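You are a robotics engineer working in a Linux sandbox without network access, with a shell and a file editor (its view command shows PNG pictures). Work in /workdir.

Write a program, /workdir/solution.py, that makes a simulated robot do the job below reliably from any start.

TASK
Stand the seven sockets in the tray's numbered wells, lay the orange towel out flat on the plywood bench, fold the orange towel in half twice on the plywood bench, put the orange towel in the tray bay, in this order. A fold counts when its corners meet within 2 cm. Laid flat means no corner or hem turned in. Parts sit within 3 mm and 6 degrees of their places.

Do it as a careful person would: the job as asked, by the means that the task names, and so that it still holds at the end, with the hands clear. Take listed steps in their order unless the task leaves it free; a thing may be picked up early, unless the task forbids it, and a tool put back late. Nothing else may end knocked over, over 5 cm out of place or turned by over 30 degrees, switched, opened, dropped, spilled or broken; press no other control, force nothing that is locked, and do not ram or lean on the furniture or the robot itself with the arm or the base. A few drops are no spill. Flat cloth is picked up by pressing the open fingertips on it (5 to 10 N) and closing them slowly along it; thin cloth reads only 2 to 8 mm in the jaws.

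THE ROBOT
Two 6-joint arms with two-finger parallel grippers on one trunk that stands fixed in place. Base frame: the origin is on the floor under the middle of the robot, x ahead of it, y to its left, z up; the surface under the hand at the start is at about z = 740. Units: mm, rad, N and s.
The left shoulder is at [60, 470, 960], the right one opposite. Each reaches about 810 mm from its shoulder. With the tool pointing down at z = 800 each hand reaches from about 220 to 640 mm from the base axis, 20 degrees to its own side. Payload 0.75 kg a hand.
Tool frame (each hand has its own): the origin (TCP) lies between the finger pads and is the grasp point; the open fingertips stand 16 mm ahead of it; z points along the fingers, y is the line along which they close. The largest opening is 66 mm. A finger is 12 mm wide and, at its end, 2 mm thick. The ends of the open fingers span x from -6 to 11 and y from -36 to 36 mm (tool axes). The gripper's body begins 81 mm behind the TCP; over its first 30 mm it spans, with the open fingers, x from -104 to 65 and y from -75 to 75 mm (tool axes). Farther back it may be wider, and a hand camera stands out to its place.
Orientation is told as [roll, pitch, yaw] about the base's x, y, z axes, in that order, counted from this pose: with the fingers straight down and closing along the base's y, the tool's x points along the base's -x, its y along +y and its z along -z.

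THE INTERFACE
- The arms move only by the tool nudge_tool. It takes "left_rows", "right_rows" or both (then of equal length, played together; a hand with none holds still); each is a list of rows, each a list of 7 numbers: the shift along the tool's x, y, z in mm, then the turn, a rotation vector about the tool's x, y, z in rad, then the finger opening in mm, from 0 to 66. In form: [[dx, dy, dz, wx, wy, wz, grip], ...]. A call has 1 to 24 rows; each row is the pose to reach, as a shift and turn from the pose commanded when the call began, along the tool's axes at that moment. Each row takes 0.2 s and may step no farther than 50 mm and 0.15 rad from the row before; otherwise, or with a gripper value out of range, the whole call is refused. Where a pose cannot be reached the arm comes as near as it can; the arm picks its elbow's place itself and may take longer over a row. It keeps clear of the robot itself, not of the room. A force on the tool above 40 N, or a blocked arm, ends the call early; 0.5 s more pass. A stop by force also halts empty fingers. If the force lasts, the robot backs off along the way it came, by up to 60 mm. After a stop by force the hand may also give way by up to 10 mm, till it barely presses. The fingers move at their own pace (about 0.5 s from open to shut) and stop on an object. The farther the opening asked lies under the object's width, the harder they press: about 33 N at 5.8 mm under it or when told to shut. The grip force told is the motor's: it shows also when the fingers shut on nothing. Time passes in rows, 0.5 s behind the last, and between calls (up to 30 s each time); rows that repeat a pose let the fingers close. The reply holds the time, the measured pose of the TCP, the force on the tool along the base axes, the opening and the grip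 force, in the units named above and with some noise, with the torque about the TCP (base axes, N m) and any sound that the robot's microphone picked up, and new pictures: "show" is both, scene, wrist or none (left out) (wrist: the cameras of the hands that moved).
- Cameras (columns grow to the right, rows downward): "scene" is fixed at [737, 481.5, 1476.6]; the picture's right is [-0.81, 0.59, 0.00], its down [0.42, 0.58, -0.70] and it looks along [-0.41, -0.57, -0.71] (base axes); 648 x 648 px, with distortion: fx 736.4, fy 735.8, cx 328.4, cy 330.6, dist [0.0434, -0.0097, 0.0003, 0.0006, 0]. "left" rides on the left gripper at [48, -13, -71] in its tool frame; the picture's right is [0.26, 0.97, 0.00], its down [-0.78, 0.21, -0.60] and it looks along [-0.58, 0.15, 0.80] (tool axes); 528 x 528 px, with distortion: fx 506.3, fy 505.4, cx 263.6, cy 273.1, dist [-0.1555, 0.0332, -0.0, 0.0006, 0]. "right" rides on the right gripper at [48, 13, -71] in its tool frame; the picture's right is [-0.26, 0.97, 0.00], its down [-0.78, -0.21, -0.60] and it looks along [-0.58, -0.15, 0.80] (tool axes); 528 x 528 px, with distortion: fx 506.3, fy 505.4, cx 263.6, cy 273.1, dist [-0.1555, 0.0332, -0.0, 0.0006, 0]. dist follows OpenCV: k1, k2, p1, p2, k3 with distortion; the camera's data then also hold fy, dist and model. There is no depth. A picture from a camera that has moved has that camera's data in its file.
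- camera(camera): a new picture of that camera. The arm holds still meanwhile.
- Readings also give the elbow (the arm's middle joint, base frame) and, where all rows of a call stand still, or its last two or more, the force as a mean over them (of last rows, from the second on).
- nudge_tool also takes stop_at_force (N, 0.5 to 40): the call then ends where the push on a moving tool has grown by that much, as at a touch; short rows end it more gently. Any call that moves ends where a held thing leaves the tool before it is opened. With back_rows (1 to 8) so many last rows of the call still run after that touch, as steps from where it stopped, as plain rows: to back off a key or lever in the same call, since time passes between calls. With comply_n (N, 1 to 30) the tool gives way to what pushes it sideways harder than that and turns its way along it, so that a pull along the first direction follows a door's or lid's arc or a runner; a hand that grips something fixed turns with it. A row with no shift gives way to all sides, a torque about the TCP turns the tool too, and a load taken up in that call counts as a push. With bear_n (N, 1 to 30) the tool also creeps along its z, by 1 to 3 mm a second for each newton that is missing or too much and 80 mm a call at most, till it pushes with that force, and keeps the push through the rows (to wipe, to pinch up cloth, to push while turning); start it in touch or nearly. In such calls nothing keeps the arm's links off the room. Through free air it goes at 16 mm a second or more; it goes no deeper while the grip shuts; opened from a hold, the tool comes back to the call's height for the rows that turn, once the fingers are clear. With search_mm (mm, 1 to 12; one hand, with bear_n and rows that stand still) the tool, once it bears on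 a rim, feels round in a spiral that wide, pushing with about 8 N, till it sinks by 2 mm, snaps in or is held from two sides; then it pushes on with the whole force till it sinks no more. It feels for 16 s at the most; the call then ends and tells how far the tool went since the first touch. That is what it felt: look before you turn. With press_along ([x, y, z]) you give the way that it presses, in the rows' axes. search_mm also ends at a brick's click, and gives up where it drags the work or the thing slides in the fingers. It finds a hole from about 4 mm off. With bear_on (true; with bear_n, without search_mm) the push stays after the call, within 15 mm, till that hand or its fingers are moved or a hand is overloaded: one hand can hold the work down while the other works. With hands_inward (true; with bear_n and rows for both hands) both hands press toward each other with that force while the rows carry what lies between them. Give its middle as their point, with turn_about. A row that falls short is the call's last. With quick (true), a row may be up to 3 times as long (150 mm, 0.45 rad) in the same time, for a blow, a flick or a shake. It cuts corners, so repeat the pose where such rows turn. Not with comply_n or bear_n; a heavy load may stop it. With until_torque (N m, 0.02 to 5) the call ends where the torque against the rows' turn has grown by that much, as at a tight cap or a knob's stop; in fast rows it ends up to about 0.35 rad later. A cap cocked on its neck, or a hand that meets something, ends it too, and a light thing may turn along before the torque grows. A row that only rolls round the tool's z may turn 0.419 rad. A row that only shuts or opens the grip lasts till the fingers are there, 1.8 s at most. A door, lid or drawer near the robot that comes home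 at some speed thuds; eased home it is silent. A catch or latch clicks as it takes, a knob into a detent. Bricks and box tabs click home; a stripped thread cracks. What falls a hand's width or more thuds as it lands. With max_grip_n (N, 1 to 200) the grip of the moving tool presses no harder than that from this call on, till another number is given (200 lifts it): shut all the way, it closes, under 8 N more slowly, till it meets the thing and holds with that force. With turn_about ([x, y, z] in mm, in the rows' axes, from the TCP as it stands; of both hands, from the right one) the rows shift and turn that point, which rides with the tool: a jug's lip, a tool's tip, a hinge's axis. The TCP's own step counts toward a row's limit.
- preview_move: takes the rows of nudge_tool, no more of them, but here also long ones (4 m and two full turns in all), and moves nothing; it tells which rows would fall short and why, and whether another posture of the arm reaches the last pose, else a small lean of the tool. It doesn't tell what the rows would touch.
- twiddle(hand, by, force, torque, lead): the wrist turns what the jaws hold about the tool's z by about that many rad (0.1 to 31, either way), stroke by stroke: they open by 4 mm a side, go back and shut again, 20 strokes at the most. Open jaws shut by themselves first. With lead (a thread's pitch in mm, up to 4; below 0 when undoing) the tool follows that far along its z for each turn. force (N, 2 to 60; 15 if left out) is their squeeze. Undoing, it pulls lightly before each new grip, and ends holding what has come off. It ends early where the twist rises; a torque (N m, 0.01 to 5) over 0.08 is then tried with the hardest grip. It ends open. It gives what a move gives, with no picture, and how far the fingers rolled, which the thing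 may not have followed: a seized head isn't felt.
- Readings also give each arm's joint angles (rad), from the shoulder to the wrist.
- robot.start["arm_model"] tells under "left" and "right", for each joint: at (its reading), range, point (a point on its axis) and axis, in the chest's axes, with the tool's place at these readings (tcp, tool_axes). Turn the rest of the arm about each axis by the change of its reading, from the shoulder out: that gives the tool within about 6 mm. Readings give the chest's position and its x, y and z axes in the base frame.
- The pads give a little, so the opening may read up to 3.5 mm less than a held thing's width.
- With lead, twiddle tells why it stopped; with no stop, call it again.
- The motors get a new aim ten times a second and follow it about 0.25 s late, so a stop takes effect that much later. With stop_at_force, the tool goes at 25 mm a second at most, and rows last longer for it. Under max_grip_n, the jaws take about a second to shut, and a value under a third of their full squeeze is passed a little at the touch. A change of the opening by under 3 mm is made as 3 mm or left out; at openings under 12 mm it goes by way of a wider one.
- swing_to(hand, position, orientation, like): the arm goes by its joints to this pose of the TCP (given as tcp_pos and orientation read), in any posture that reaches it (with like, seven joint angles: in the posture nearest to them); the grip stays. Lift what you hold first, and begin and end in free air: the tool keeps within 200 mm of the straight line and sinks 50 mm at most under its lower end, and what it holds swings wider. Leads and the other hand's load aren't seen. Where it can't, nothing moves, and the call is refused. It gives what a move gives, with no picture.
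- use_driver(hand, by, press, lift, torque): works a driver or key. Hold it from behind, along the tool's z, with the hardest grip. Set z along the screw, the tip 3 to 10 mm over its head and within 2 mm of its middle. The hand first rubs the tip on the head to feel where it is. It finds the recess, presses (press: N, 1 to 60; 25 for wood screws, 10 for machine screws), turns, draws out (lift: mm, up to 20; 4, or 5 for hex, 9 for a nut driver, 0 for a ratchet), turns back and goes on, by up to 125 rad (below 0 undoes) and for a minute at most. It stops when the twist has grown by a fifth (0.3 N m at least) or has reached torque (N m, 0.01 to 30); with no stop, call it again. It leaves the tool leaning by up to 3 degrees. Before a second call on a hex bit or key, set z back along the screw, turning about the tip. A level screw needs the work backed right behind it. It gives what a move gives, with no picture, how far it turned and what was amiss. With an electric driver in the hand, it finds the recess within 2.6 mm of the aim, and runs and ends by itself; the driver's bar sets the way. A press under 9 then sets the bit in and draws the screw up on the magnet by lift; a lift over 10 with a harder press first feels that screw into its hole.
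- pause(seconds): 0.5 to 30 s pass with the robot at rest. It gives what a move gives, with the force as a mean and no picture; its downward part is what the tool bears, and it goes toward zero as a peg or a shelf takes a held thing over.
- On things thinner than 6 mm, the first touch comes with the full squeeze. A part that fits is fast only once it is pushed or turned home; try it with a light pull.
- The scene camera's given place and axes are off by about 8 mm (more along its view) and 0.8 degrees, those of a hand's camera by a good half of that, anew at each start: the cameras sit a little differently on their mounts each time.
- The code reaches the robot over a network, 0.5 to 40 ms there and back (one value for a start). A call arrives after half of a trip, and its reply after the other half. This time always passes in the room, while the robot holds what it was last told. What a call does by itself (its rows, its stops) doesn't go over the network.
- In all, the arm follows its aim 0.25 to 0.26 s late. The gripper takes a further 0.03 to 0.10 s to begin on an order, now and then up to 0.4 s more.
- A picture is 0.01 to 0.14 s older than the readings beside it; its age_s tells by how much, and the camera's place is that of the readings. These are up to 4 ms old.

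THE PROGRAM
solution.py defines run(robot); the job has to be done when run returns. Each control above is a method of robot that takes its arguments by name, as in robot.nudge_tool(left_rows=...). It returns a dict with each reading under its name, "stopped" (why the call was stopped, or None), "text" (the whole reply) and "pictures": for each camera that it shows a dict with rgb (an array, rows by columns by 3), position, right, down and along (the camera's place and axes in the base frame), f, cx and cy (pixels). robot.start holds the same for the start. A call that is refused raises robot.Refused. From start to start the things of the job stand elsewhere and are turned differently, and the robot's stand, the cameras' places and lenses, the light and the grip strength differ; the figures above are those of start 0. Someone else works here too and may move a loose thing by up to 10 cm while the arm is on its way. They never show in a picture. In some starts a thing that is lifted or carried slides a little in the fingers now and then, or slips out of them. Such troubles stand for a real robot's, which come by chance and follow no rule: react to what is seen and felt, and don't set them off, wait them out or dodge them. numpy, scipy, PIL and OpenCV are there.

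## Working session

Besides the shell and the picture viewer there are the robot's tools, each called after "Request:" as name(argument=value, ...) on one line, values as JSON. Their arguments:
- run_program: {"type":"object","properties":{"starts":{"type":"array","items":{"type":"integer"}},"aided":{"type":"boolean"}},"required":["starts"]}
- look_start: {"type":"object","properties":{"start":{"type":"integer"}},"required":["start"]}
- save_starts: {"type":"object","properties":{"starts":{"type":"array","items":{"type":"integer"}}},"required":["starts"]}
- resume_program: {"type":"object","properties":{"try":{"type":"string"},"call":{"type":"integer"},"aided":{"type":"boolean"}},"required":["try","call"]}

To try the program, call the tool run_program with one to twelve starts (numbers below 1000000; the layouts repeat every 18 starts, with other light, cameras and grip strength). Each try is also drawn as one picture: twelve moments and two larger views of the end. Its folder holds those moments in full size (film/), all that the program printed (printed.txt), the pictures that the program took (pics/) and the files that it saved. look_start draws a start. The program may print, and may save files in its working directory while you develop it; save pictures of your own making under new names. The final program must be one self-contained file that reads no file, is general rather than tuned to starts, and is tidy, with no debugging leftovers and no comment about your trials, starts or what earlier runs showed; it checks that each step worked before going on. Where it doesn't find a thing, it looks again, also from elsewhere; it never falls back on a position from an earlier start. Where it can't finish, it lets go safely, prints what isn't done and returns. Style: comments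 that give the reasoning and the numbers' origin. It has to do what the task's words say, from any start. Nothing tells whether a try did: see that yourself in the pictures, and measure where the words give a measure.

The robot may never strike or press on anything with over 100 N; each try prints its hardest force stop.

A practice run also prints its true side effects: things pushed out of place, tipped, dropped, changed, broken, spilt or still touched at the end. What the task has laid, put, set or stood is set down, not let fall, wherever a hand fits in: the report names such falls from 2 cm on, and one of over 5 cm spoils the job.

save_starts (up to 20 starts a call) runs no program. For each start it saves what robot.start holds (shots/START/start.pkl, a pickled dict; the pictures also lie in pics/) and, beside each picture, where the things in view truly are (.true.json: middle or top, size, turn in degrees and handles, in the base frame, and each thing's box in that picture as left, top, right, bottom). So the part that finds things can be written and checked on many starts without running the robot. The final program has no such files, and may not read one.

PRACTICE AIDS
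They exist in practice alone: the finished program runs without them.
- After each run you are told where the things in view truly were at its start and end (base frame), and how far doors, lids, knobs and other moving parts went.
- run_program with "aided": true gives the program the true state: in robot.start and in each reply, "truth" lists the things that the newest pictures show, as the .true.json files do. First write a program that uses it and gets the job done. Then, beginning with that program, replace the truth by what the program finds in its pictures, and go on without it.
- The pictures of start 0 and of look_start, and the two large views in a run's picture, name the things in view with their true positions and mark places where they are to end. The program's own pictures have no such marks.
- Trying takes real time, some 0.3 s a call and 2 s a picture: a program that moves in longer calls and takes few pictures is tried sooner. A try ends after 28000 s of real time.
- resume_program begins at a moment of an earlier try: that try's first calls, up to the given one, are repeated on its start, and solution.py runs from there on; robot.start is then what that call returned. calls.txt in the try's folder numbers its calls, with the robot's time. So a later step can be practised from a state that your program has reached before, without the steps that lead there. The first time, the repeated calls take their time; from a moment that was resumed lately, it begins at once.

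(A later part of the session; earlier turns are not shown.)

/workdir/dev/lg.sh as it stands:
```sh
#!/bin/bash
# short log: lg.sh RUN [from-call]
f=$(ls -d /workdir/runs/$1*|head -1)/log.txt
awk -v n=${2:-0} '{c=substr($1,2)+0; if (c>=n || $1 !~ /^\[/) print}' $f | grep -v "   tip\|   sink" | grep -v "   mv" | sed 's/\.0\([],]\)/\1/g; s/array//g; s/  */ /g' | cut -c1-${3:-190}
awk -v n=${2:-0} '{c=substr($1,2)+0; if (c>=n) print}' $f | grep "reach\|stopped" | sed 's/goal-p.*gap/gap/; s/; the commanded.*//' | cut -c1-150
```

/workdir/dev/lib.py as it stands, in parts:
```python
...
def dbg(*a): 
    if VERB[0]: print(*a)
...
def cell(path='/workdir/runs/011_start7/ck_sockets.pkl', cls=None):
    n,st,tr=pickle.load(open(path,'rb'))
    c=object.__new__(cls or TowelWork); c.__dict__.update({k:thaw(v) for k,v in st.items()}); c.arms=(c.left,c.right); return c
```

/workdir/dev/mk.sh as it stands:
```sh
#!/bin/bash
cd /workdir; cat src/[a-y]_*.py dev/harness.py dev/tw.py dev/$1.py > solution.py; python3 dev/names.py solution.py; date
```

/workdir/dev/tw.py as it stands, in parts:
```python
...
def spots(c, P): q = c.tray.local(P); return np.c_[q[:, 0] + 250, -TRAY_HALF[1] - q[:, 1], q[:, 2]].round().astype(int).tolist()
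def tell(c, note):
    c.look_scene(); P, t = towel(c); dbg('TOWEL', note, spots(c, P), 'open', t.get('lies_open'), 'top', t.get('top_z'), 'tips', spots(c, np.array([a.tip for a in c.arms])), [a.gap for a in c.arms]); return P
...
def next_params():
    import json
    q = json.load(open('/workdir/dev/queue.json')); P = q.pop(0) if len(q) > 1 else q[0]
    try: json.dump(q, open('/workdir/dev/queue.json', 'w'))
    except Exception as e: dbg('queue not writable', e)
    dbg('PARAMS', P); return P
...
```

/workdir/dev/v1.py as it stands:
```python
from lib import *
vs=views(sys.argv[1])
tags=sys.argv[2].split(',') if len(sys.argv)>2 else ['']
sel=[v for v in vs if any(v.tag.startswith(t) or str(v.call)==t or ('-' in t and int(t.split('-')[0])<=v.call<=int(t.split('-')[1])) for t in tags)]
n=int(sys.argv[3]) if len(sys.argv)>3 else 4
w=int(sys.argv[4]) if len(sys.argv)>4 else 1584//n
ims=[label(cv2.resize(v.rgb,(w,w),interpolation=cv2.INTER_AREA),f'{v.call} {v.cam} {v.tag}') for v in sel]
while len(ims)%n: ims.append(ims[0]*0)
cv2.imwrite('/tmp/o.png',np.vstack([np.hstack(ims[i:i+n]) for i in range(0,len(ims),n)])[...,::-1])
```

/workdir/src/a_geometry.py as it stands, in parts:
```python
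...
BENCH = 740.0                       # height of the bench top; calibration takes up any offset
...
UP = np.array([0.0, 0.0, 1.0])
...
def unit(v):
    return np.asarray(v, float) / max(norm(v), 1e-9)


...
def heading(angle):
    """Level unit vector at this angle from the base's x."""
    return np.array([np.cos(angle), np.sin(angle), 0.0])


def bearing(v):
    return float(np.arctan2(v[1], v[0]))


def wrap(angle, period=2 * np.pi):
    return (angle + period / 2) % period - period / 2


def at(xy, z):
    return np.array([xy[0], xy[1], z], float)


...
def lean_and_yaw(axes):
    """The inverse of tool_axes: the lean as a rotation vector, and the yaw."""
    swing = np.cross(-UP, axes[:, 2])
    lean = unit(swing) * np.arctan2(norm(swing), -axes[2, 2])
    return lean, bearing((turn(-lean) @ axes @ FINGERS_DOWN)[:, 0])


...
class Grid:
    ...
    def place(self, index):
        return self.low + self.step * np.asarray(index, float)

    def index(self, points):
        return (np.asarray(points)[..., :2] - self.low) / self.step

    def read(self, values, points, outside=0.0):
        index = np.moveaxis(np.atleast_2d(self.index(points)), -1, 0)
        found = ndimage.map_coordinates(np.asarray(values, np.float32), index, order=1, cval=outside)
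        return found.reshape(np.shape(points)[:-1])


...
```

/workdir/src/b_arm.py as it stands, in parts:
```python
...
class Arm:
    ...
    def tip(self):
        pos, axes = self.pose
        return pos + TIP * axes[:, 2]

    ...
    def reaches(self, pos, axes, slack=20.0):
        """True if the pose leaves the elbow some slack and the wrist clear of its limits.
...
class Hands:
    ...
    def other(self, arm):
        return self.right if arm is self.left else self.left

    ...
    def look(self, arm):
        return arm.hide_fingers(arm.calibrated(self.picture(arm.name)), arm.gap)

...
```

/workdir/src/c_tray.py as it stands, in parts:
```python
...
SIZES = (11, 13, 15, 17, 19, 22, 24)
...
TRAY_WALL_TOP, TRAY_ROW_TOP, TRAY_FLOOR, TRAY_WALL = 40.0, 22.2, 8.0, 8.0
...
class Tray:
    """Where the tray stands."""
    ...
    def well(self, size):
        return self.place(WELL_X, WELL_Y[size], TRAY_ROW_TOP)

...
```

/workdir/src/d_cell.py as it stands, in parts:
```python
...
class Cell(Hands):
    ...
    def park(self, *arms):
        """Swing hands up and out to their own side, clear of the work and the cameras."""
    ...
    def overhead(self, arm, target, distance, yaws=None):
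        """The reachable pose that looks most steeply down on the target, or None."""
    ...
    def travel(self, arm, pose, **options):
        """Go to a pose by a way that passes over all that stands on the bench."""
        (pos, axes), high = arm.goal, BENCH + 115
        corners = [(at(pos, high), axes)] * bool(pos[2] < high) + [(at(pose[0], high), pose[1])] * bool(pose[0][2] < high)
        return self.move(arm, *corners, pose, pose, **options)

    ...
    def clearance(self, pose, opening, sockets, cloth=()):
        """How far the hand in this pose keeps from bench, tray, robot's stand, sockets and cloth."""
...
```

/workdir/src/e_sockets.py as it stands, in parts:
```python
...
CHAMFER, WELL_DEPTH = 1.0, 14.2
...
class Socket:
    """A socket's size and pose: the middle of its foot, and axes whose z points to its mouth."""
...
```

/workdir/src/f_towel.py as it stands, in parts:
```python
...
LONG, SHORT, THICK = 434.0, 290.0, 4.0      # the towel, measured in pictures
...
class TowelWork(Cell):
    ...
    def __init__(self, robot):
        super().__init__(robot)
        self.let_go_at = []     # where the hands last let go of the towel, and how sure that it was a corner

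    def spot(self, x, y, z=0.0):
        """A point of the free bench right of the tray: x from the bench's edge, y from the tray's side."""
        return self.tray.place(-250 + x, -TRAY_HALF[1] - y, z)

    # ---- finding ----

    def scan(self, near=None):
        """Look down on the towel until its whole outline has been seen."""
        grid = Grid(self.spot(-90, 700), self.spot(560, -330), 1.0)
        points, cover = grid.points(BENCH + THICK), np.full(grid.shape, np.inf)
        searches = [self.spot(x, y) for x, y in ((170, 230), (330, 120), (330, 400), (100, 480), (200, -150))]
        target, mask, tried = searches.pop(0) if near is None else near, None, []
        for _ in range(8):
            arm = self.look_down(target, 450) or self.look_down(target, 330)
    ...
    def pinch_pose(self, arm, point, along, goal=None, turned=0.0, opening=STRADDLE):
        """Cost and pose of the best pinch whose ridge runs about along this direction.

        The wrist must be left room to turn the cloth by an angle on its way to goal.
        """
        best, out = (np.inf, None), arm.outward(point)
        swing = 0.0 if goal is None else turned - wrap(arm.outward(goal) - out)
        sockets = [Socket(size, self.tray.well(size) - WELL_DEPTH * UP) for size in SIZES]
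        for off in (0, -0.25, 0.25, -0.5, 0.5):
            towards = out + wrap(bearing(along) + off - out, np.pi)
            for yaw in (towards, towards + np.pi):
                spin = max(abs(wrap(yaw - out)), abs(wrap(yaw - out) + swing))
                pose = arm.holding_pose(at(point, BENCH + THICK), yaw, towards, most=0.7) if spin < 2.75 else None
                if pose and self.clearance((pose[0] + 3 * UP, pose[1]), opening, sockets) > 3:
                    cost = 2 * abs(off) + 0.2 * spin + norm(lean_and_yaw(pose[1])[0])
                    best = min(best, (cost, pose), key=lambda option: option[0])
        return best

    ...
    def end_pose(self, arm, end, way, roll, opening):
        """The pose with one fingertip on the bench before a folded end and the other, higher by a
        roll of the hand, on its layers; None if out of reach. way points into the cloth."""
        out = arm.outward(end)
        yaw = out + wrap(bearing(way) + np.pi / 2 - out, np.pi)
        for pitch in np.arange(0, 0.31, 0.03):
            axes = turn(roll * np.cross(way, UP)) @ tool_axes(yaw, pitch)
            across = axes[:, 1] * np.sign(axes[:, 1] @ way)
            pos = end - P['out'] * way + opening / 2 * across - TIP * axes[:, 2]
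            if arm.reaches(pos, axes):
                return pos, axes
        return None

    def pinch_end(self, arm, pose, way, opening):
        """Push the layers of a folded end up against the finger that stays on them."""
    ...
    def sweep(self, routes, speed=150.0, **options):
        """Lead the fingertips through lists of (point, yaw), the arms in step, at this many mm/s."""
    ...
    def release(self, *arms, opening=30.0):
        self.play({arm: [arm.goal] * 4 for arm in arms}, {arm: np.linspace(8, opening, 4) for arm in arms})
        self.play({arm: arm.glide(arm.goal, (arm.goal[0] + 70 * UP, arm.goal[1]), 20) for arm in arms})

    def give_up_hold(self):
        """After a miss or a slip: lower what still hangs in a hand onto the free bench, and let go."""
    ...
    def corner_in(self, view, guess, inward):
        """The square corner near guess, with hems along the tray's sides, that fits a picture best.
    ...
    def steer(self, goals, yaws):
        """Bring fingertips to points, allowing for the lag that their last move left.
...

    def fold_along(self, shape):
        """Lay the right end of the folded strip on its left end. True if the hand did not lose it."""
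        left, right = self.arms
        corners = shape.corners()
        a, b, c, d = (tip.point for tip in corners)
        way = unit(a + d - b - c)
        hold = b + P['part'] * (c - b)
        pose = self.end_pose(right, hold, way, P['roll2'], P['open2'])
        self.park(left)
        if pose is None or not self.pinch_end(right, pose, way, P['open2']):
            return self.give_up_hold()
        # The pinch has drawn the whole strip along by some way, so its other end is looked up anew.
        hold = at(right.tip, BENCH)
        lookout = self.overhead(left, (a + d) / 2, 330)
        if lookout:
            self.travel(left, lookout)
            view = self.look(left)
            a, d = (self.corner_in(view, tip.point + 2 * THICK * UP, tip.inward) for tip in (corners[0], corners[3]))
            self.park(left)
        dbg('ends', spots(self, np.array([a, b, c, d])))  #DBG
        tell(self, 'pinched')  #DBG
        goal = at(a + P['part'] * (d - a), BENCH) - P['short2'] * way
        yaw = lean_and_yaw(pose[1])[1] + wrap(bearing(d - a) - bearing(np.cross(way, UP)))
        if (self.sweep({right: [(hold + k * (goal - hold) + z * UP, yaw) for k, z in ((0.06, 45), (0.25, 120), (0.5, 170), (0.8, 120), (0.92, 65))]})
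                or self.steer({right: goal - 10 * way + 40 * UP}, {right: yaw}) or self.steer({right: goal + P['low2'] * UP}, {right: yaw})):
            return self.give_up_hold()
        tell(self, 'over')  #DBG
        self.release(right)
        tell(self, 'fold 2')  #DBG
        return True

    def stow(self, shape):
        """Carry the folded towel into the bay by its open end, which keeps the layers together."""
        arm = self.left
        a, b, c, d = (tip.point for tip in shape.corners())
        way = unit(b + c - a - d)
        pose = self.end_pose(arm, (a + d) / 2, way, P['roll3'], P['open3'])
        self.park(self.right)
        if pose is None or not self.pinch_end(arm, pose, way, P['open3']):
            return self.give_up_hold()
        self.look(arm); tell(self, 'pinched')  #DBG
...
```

```bash
cd /workdir/dev; cat > two.sh <<'E'
#!/bin/bash
# two.sh TAGS NCOL RUN...
t=$1; n=$2; shift; shift
for r in "$@"; do ./lg.sh $r 0 200 | grep -v "match\|restored\|CHECK\|drawn\|corners\|ends\|hang\|touch\|SCAN\|TOWEL pressed\|PARAMS"; python3 v1.py $r $t $n; cp /tmp/o.png /tmp/$r.png; done
python3 -c "
import cv2,numpy as np,sys
cv2.imwrite('/tmp/o.png',np.vstack([cv2.imread(f'/tmp/{r}.png') for r in sys.argv[1:]]))" "$@"; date
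E
chmod +x two.sh; ./two.sh stow,fold_along 5 030 031
```

```text
[277 440s] pinch left miss [ 0.7 -1.4 0.1] tip [282.7 49.4 740.4] lean 0.00 force [ 0.6 -2.6 6.3] GAP 4.60
[282 455s] pinch right miss [ 0.7 0.8 -0.8] tip [ 264.5 -345.1 741. ] lean 0.00 force [-0.9 -1.5 8.1] GAP 4.90
[294 467s] TOWEL over [[33, 440, 8], [44, 432, 31], [57, 9, 34], [61, 8, 3]] open 0.50 top 777.00 tips [[65, 19, 15], [47, 430, 14]] [4.2, 4.6]
[297 470s] TOWEL fold 1 [[33, 440, 5], [28, 428, 13], [62, 9, 24], [61, 8, 3]] open 0.51 top 764.00 tips [[63, 14, 75], [38, 435, 76]] [30.4, 30.4]
[304 478s] TOWEL patted [[32, 441, 5], [28, 429, 12], [61, 6, 13], [59, 5, 3]] open 0.51 top 763.00 tips [[65, 14, 47], [44, 431, 58]] [14.4, 13.7]
[313 494s] SIZES [437. 138.5 435.3 145.6] [439.8 151.6] 64977.74
[319 506s] pressed [ 341.9 -355.4 745.1] outer z 1.55 [0.2 1.3 2.5]
[320 510s] pinch right miss [-1.3 -0.5 -1.2] tip [ 343.2 -340.6 746. ] lean 0.17 force [-1.2 -2. 10.9] GAP 6.10
[324 515s] TOWEL pinched [[53, 416, 39], [42, 401, 41], [60, 12, 13], [58, 11, 3]] open 0.48 top 781.00 tips [[77, -323, 272], [93, 416, 7]] [66.1, 4.9]
[328 522s] TOWEL over [[77, 44, 52], [64, 32, 40], [61, 9, 14], [59, 9, 3]] open 0.26 top 792.00 tips [[76, -323, 271], [116, 48, 18]] [66.1, 4.6]
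[331 530s] TOWEL fold 2 [[58, 33, 21], [58, 23, 16], [58, 15, 12], [56, 15, 3]] open 0.26 top 783.00 tips [[76, -324, 271], [112, 51, 67]] [66.1, 29.6]
[333 533s] SIZES [219.6 153.4 220.5 144.5] [223.6 159.8] 33963.15
[339 545s] pressed [380.3 35. 758.1] outer z 10.65 [ 0.9 -6. 9.4]
[340 558s] pinch left miss [ -3.3 -10.1 7.8] tip [387.2 27.8 748.9] lean 0.32 force [-3. 2.6 11.8] GAP 8.70
[342 558s] TOWEL pinched [[72, 30, 36], [78, 22, 33], [87, 18, 33], [75, 11, 3]] open 0.25 top 781.00 tips [[133, 49, 9], [82, 474, 271]] [8.7, 65.7]
[349 568s] TOWEL over [[212, -219, 57], [216, -224, 56], [220, -231, 49], [268, -243, 11]] open 0.22 top 797.00 tips [[274, -214, 28], [82, 474, 272]] [7.6, 65.7]
[353 571s] TOWEL stowed [[201, -223, 20], [211, -239, 18], [212, -245, 12], [271, -235, 11]] open 0.23 top 795.00 tips [[270, -224, 81], [82, 474, 272]] [39.5, 65.7]
[356 575s] SIZES [222.3 146.9 184.7 131.6] [224.7 160.6] 31176.26
[356 575s] real time 301.11
[277 442s] pinch left miss [-0. -0.4 -0.3] tip [279.8 50.1 740.5] lean 0.00 force [-2. 1.2 6.3] GAP 4.20
[282 457s] pinch right miss [-0.8 -0.2 -1.1] tip [ 263.3 -345.6 740.7] lean 0.00 force [-1.1 -1.8 7.2] GAP 3.40
[294 470s] TOWEL over [[26, 435, 8], [36, 429, 30], [59, 5, 33], [61, 5, 3]] open 0.51 top 776.00 tips [[66, 15, 15], [39, 427, 13]] [4.2, 3]
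[297 477s] TOWEL fold 1 [[26, 436, 5], [22, 425, 14], [61, 6, 22], [61, 5, 3]] open 0.51 top 763.00 tips [[64, 10, 76], [32, 430, 76]] [30.4, 30.4]
[304 484s] TOWEL patted [[26, 436, 5], [22, 425, 12], [61, 3, 12], [60, 2, 3]] open 0.51 top 763.00 tips [[67, 12, 47], [37, 427, 58]] [14.4, 14.4]
[313 501s] SIZES [435.3 138.8 436.4 145.6] [439.6 151.4] 64912.37
[319 512s] pressed [ 337.4 -355. 745.2] outer z 1.56 [1.4 0.2 3.9]
[320 516s] pinch right miss [ 0.4 -0.6 -1.1] tip [ 339.4 -343.5 745.4] lean 0.20 force [-0.8 -3.5 11.2] GAP 6.10
[324 522s] TOWEL pinched [[36, 435, 24], [27, 428, 24], [60, 6, 12], [60, 5, 3]] open 0.50 top 767.00 tips [[78, -325, 269], [89, 420, 6]] [65.7, 5.7]
[328 529s] TOWEL over [[68, 25, 42], [57, 20, 34], [61, 5, 13], [60, 4, 3]] open 0.26 top 785.00 tips [[77, -326, 268], [115, 38, 19]] [65.7, 4.2]
[331 536s] TOWEL fold 2 [[57, 24, 21], [52, 18, 16], [59, 12, 12], [58, 11, 3]] open 0.26 top 779.00 tips [[77, -326, 268], [113, 36, 72]] [65.7, 30.4]
[333 540s] SIZES [212.7 153.7 218.2 151.6] [222. 161.7] 33966.78
[339 551s] pressed [375.5 38.9 759.5] outer z 12.74 [ 2.2 -9.8 9.8]
[340 555s] pinch left miss [ -4.1 -11.7 9.7] tip [378.6 37.6 749.5] lean 0.38 force [-3.5 1.5 11. ] GAP 4.20
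[342 555s] TOWEL pinched [[65, 18, 24], [58, 14, 18], [64, 9, 14], [62, 8, 3]] open 0.26 top 777.00 tips [[125, 39, 9], [82, 471, 269]] [4.2, 66.1]
[349 565s] TOWEL over [[216, -240, 33], [291, -237, 17], [68, 14, 12], [63, 22, 3]] open 0.37 top 809.00 tips [[275, -226, 28], [81, 471, 270]] [4.2, 66.1]
[353 568s] TOWEL stowed [[212, -232, 11], [290, -226, 11], [68, 14, 12], [63, 21, 3]] open 0.38 top 808.00 tips [[268, -231, 79], [81, 471, 270]] [40.3, 66.1]
[358 574s] SIZES [160.7 329.5 136.6 314.9] [189.2 375.2] 48106.92
[358 574s] real time 309.13
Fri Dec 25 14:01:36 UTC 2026
```

View /tmp/o.png

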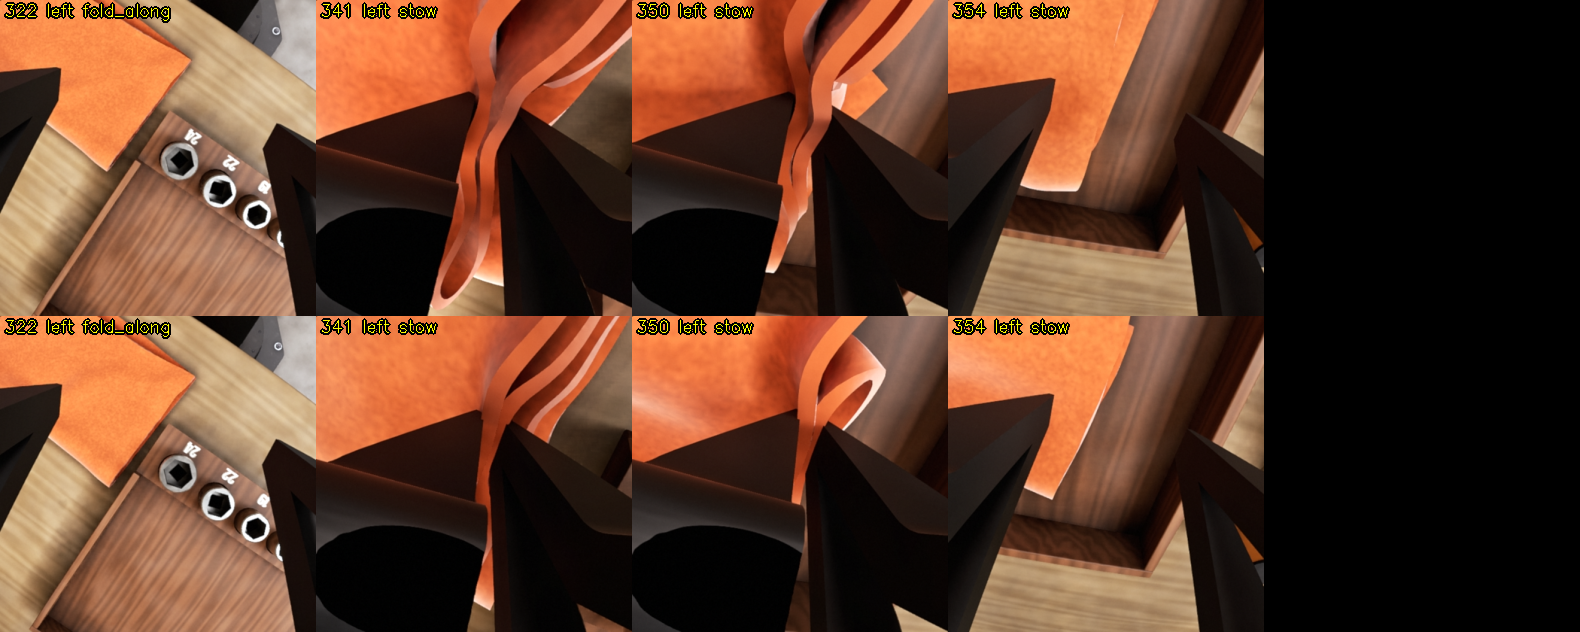

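```bash
cd /workdir; python3 - <<'E'
s=open('src/f_towel.py').read()
i=s.index("    def fold_along(self, shape):")
s=s[:i]+'''    def fold_along(self, shape):
        """Lay the right end of the folded strip on its left end. True if the hand did not lose it."""
        left, right = self.arms
        corners = shape.corners()
        a, b, c, d = (tip.point for tip in corners)
        way = unit(a + d - b - c)
        pose = self.end_pose(right, b + P['part'] * (c - b), way, P['roll2'], P['open2'])
        self.park(left)
        if pose is None or not self.pinch_end(right, pose, way, P['open2']):
            return self.give_up_hold()
        # Held 165 mm high, the strip reaches 292 mm from the hand. Lifted thus, it is drawn far
        # enough from the tray for a finger to get between them later.
        hold, yaw = at(right.tip, BENCH), lean_and_yaw(pose[1])[1]
        top = hold + ((self.spot(120, P['end'] + 292) - hold) @ way) * way
        if self.sweep({right: [(hold + 0.25 * (top - hold) + 60 * UP, yaw), (top + 165 * UP, yaw)]}):
            return self.give_up_hold()
        tell(self, 'up')  #DBG
        lookout = self.overhead(left, (a + d) / 2, 330)
        if lookout:
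            self.travel(left, lookout)
            view = self.look(left)
            a, d = (self.corner_in(view, tip.point + 2 * THICK * UP - 15 * way, tip.inward) for tip in (corners[0], corners[3]))
            self.park(left)
        dbg('ends', spots(self, np.array([a, b, c, d])))  #DBG
        goal = at(a + P['part'] * (d - a), BENCH) - P['short2'] * way
        yaw += wrap(bearing(d - a) - bearing(np.cross(way, UP)))
        if (self.sweep({right: [(goal - k * way + z * UP, yaw) for k, z in ((190, 165), (80, 120), (35, 70))]})
                or self.steer({right: goal - 10 * way + 40 * UP}, {right: yaw}) or self.steer({right: goal + P['low2'] * UP}, {right: yaw})):
            return self.give_up_hold()
        tell(self, 'over')  #DBG
        self.release(right)
        tell(self, 'fold 2')  #DBG
        return True

    def stow(self, shape):
        """Carry the folded towel into the bay by its open end, which keeps the layers together.

        Where the left hand does not reach that end, the right one takes it and turns it about.
        """
        a, b, c, d = (tip.point for tip in shape.corners())
        way = unit(b + c - a - d)
        for arm in self.arms:
            pose = self.end_pose(arm, (a + d) / 2, way, P['roll3'], P['open3'])
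            if pose:
                break
        self.park(self.other(arm))
        if pose is None or not self.pinch_end(arm, pose, way, P['open3']):
            return self.give_up_hold()
        self.look(arm); tell(self, 'pinched')  #DBG
        hold, yaw = at(arm.tip, BENCH), lean_and_yaw(pose[1])[1]
        lift = [(hold + 30 * way + 90 * UP, yaw), (hold + 60 * way + 270 * UP, yaw)]
        trailing = heading(self.tray.yaw - arm.side * np.pi / 2)
        yaw += bearing(trailing) - bearing(way)
        goal = self.tray.place(25, arm.side * (LONG / 4 - P['in3']), TRAY_FLOOR)
        lay = [(goal + k * trailing + z * UP, yaw) for k, z in ((P['far3'], 260), (P['far3'], 180), (P['far3'] - 40, 125), (25, 45))]
        if self.sweep({arm: lift + lay}) or self.steer({arm: goal + P['low3'] * UP}, {arm: yaw}):
            return self.give_up_hold()
        tell(self, 'over'); self.look(arm)  #DBG
        self.release(arm, opening=P['rel3'])
        tell(self, 'stowed'); self.look(arm)  #DBG
        return True
'''
s=s.replace('''            if arm.reaches(pos, axes):
                return pos, axes
        return None

    def pinch_end''','''            if arm.reaches(pos, axes) and self.clearance((pos + 3 * UP, axes), opening, self.seated()) > 3:
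                return pos, axes
        return None

    def pinch_end''')
s=s.replace('''        sockets = [Socket(size, self.tray.well(size) - WELL_DEPTH * UP) for size in SIZES]
''','').replace("opening, sockets) > 3","opening, self.seated()) > 3")
s=s.replace('''    # ---- finding ----
''','''    def seated(self):
        return [Socket(size, self.tray.well(size) - WELL_DEPTH * UP) for size in SIZES]

    # ---- finding ----
''')
open('src/f_towel.py','w').write(s)
import json
B={"inset":19,"span":410,"x0":-10,"x1":195,"dx":10,"low":13,"pat":1,"out":8,"force":10,"follow":1.0,"part":0.42,"roll2":0.19,"open2":42,"short2":17,"low2":18,"roll3":0.32,"open3":46,"far3":130,"low3":14,"in3":28,"rel3":40,"end":45}
json.dump([B,{**B,"open3":40,"roll3":0.38,"in3":24}],open('dev/queue.json','w'))
E
dev/mk.sh t9 | grep -v "UNDEFINED P " && python3 -c "import solution"; cd dev; python3 - <<'E'
from lib import *
P={'out':8}
c=cell()
for ty,tx in ((23,502),(73,502),(123,502),(123,552),(223,502)):
    c.tray=Tray(tx,ty,0.0)
    print(ty,tx,[(x,y,''.join(a.name[0] for a in c.arms if c.end_pose(a,c.spot(x,y),np.array([0,-1.,0]),0.32,46))) for x in (105,135) for y in (20,30,45,60)])
E
```

```text
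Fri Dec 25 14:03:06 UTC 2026Traceback (most recent call last):
  File "<stdin>", line 6, in <module>
  File "<stdin>", line 6, in <genexpr>
  File "/workdir/src/f_towel.py", line 181, in end_pose
    pos = end - P['out'] * way + opening / 2 * across - TIP * axes[:, 2]
                ^
NameError: name 'P' is not defined. Did you mean: 'UP'?
```

```bash
cd /workdir/dev; python3 - <<'E'
import lib
from lib import *
lib.P={'out':8}
c=cell()
for ty,tx in ((23,502),(73,502),(123,502),(123,552),(223,502)):
    c.tray=Tray(tx,ty,0.0)
    print(ty,tx,[(x,y,''.join(a.name[0] for a in c.arms if c.end_pose(a,c.spot(x,y),np.array([0,-1.,0]),0.32,46))) for x in (105,135) for y in (20,30,45,60)])
E
```

```text
Traceback (most recent call last):
  File "<stdin>", line 7, in <module>
  File "<stdin>", line 7, in <genexpr>
  File "/workdir/src/f_towel.py", line 182, in end_pose
    if arm.reaches(pos, axes) and self.clearance((pos + 3 * UP, axes), opening, self.seated()) > 3:
                                                                                ~~~~~~~~~~~^^
TypeError: 'set' object is not callable
```

```bash
cd /workdir; sed -i 's/self\.seated()/self.in_wells()/; s/def seated(self)/def in_wells(self)/' src/f_towel.py; dev/mk.sh t9 | grep -v "UNDEFINED P " && python3 -c "import solution"; cd dev; python3 - <<'E'
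import lib
from lib import *
lib.P={'out':8}
c=cell()
for ty,tx in ((23,502),(73,502),(123,502),(123,552),(223,502)):
    c.tray=Tray(tx,ty,0.0)
    print(ty,tx,[(x,y,''.join(a.name[0] for a in c.arms if c.end_pose(a,c.spot(x,y),np.array([0,-1.,0]),0.32,46))) for x in (105,135) for y in (20,30,45,60)])
E
```

```text
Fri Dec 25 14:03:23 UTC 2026
23 502 [(105, 20, 'r'), (105, 30, 'r'), (105, 45, 'r'), (105, 60, 'r'), (135, 20, ''), (135, 30, ''), (135, 45, 'r'), (135, 60, 'r')]
73 502 [(105, 20, 'lr'), (105, 30, 'lr'), (105, 45, 'r'), (105, 60, 'r'), (135, 20, ''), (135, 30, ''), (135, 45, 'r'), (135, 60, 'r')]
123 502 [(105, 20, 'lr'), (105, 30, 'lr'), (105, 45, 'lr'), (105, 60, 'lr'), (135, 20, ''), (135, 30, ''), (135, 45, 'lr'), (135, 60, 'lr')]
123 552 [(105, 20, 'lr'), (105, 30, 'lr'), (105, 45, 'lr'), (105, 60, 'lr'), (135, 20, ''), (135, 30, ''), (135, 45, 'r'), (135, 60, 'r')]
223 502 [(105, 20, 'l'), (105, 30, 'l'), (105, 45, 'l'), (105, 60, 'l'), (135, 20, ''), (135, 30, ''), (135, 45, 'l'), (135, 60, 'l')]
```

Request:
resume_program(try="022_start1", call=272, aided=true)

```text
start 1: the program ran to its end; ended at 541 s after 62 calls; force stops 0; side effects: none; picture: runs/032_start1/film.png
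truly, at the start (base frame, mm): eleven millimetre socket middle [325.0, -152.0, 758.0], turned 41.0 degrees; thirteen millimetre socket middle [272.0, 320.0, 759.0], turned -174.0 degrees; fifteen millimetre socket middle [273.0, 426.0, 760.0], turned 55.0 degrees; seventeen millimetre socket middle [322.0, 289.0, 760.0], turned 128.0 degrees; nineteen millimetre socket middle [371.0, 16.0, 761.0], turned -147.0 degrees; twenty-two millimetre socket middle [329.0, 212.0, 762.0], turned 25.0 degrees; twenty-four millimetre socket middle [307.0, 53.0, 762.0], turned 67.0 degrees; orange towel middle [518.0, -94.0, 760.0], its own corners [[552.0, -121.0, 743.0], [616.0, -29.0, 743.0], [364.0, -40.0, 743.0], [504.0, -233.0, 749.0]], 28% lying open; plywood bench top [600.0, 60.0, 740.0], turned 90.0 degrees; tray bay top [527.0, 223.0, 748.0], turned -90.0 degrees; call-out tray middle [502.0, 223.0, 760.0], turned -90.0 degrees
truly, at the end (base frame, mm): eleven millimetre socket middle [401.0, 344.0, 766.0], turned 45.0 degrees; thirteen millimetre socket middle [402.0, 312.0, 767.0], turned -163.0 degrees; fifteen millimetre socket middle [403.0, 279.0, 768.0], turned 2.0 degrees; seventeen millimetre socket middle [402.0, 242.0, 768.0], turned 121.0 degrees; nineteen millimetre socket middle [402.0, 202.0, 769.0], turned -124.0 degrees; twenty-two millimetre socket middle [403.0, 159.0, 770.0], turned 19.0 degrees; twenty-four millimetre socket middle [401.0, 113.0, 770.0], turned 77.0 degrees; orange towel middle [370.0, -34.0, 752.0], its own corners [[304.0, 65.0, 760.0], [304.0, 75.0, 755.0], [307.0, 72.0, 749.0], [305.0, 73.0, 743.0]], 27% lying open; plywood bench top [600.0, 60.0, 740.0], turned 90.0 degrees; tray bay top [527.0, 223.0, 748.0], turned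 -90.0 degrees; red tape gun middle [459.0, 469.0, 769.0], turned 2.0 degrees; call-out tray middle [501.0, 223.0, 760.0], turned -90.0 degrees; brown carton right bottom flap middle [370.0, 640.0, 744.0], turned to -0.0 degrees (shut 90.0, open 0.0); brown carton back bottom flap middle [366.0, 675.0, 751.0], turned to 0.0 degrees (shut 90.0, open 0.0); brown carton right wall middle [455.0, 640.0, 744.0], turned to 2.0 degrees (shut 90.0, open 0.0); brown carton back wall middle [455.0, 675.0, 751.0], turned to 178.0 degrees (shut 90.0, open 0.0)
truly, parts that move: brown carton right bottom flap turns from 90 (shut) to 0 (open) degrees: -0 at the start, -0 to -0 on the way, -0 at the end; brown carton back bottom flap turns from 90 (shut) to 0 (open) degrees: 0 at the start, 0 to 0 on the way, 0 at the end; brown carton right wall turns from 90 (shut) to 0 (open) degrees: 2 at the start, 2 to 2 on the way, 2 at the end; brown carton back wall turns from 90 (shut) to 0 (open) degrees: 178 at the start, 178 to 178 on the way, 178 at the end
Traceback (most recent call last):
  File "solution.py", line 1762, in run
    try: experiment(Spy(robot))
         ~~~~~~~~~~^^^^^^^^^^^^
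  File "solution.py", line 1836, in experiment
    if not c.stow(s): return dbg('missed')
           ~~~~~~^^^
  File "solution.py", line 1679, in stow
    return self.give_up_hold()
           ~~~~~~~~~~~~~~~~~^^
  File "solution.py", line 1457, in give_up_hold
    self.release(*[arm for arm in self.arms if arm.grip < OPEN])
    ~~~~~~~~~~~~^^^^^^^^^^^^^^^^^^^^^^^^^^^^^^^^^^^^^^^^^^^^^^^^
  File "solution.py", line 1447, in release
    self.play({arm: [arm.goal] * 4 for arm in arms}, {arm: np.linspace(8, opening, 4) for arm in arms})
    ~~~~~~~~~^^^^^^^^^^^^^^^^^^^^^^^^^^^^^^^^^^^^^^^^^^^^^^^^^^^^^^^^^^^^^^^^^^^^^^^^^^^^^^^^^^^^^^^^^^
  File "solution.py", line 448, in play
    count = max(len(path) for path in paths.values())
ValueError: max() iterable argument is empty
```

Request:
resume_program(try="022_start1", call=272, aided=true)

```text
start 1: the program ran to its end; ended at 533 s after 62 calls; force stops 0; side effects: none; picture: runs/033_start1/film.png
truly, at the start (base frame, mm): eleven millimetre socket middle [325.0, -152.0, 758.0], turned 41.0 degrees; thirteen millimetre socket middle [272.0, 320.0, 759.0], turned -174.0 degrees; fifteen millimetre socket middle [273.0, 426.0, 760.0], turned 55.0 degrees; seventeen millimetre socket middle [322.0, 289.0, 760.0], turned 128.0 degrees; nineteen millimetre socket middle [371.0, 16.0, 761.0], turned -147.0 degrees; twenty-two millimetre socket middle [329.0, 212.0, 762.0], turned 25.0 degrees; twenty-four millimetre socket middle [307.0, 53.0, 762.0], turned 67.0 degrees; orange towel middle [518.0, -94.0, 760.0], its own corners [[552.0, -121.0, 743.0], [616.0, -29.0, 743.0], [364.0, -40.0, 743.0], [504.0, -233.0, 749.0]], 28% lying open; plywood bench top [600.0, 60.0, 740.0],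 turned 90.0 degrees; tray bay top [527.0, 223.0, 748.0], turned -90.0 degrees; call-out tray middle [502.0, 223.0, 760.0], turned -90.0 degrees
truly, at the end (base frame, mm): eleven millimetre socket middle [401.0, 344.0, 766.0], turned 45.0 degrees; thirteen millimetre socket middle [402.0, 312.0, 767.0], turned -163.0 degrees; fifteen millimetre socket middle [403.0, 279.0, 768.0], turned 2.0 degrees; seventeen millimetre socket middle [402.0, 242.0, 768.0], turned 121.0 degrees; nineteen millimetre socket middle [402.0, 202.0, 769.0], turned -124.0 degrees; twenty-two millimetre socket middle [403.0, 159.0, 770.0], turned 19.0 degrees; twenty-four millimetre socket middle [401.0, 113.0, 770.0], turned 77.0 degrees; orange towel middle [374.0, -42.0, 754.0], its own corners [[310.0, 47.0, 777.0], [315.0, 75.0, 756.0], [309.0, 53.0, 754.0], [342.0, 35.0, 742.0]], 26% lying open; plywood bench top [600.0, 60.0, 740.0], turned 90.0 degrees; tray bay top [527.0, 223.0, 748.0], turned -90.0 degrees; red tape gun middle [459.0, 469.0, 769.0], turned 2.0 degrees; call-out tray middle [501.0, 223.0, 760.0], turned -90.0 degrees; brown carton right bottom flap middle [370.0, 640.0, 744.0], turned to -0.0 degrees (shut 90.0, open 0.0); brown carton right wall middle [455.0, 640.0, 744.0], turned to 2.0 degrees (shut 90.0, open 0.0); brown carton back bottom flap middle [366.0, 675.0, 751.0], turned to 0.0 degrees (shut 90.0, open 0.0); brown carton back wall middle [455.0, 675.0, 751.0], turned to 178.0 degrees (shut 90.0, open 0.0)
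truly, parts that move: brown carton right bottom flap turns from 90 (shut) to 0 (open) degrees: -0 at the start, -0 to -0 on the way, -0 at the end; brown carton back bottom flap turns from 90 (shut) to 0 (open) degrees: 0 at the start, 0 to 0 on the way, 0 at the end; brown carton right wall turns from 90 (shut) to 0 (open) degrees: 2 at the start, 2 to 2 on the way, 2 at the end; brown carton back wall turns from 90 (shut) to 0 (open) degrees: 178 at the start, 178 to 178 on the way, 178 at the end
Traceback (most recent call last):
  File "solution.py", line 1762, in run
    try: experiment(Spy(robot))
         ~~~~~~~~~~^^^^^^^^^^^^
  File "solution.py", line 1836, in experiment
    if not c.stow(s): return dbg('missed')
           ~~~~~~^^^
  File "solution.py", line 1679, in stow
    return self.give_up_hold()
           ~~~~~~~~~~~~~~~~~^^
  File "solution.py", line 1457, in give_up_hold
    self.release(*[arm for arm in self.arms if arm.grip < OPEN])
    ~~~~~~~~~~~~^^^^^^^^^^^^^^^^^^^^^^^^^^^^^^^^^^^^^^^^^^^^^^^^
  File "solution.py", line 1447, in release
    self.play({arm: [arm.goal] * 4 for arm in arms}, {arm: np.linspace(8, opening, 4) for arm in arms})
    ~~~~~~~~~^^^^^^^^^^^^^^^^^^^^^^^^^^^^^^^^^^^^^^^^^^^^^^^^^^^^^^^^^^^^^^^^^^^^^^^^^^^^^^^^^^^^^^^^^^
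  File "solution.py", line 448, in play
    count = max(len(path) for path in paths.values())
ValueError: max() iterable argument is empty
```

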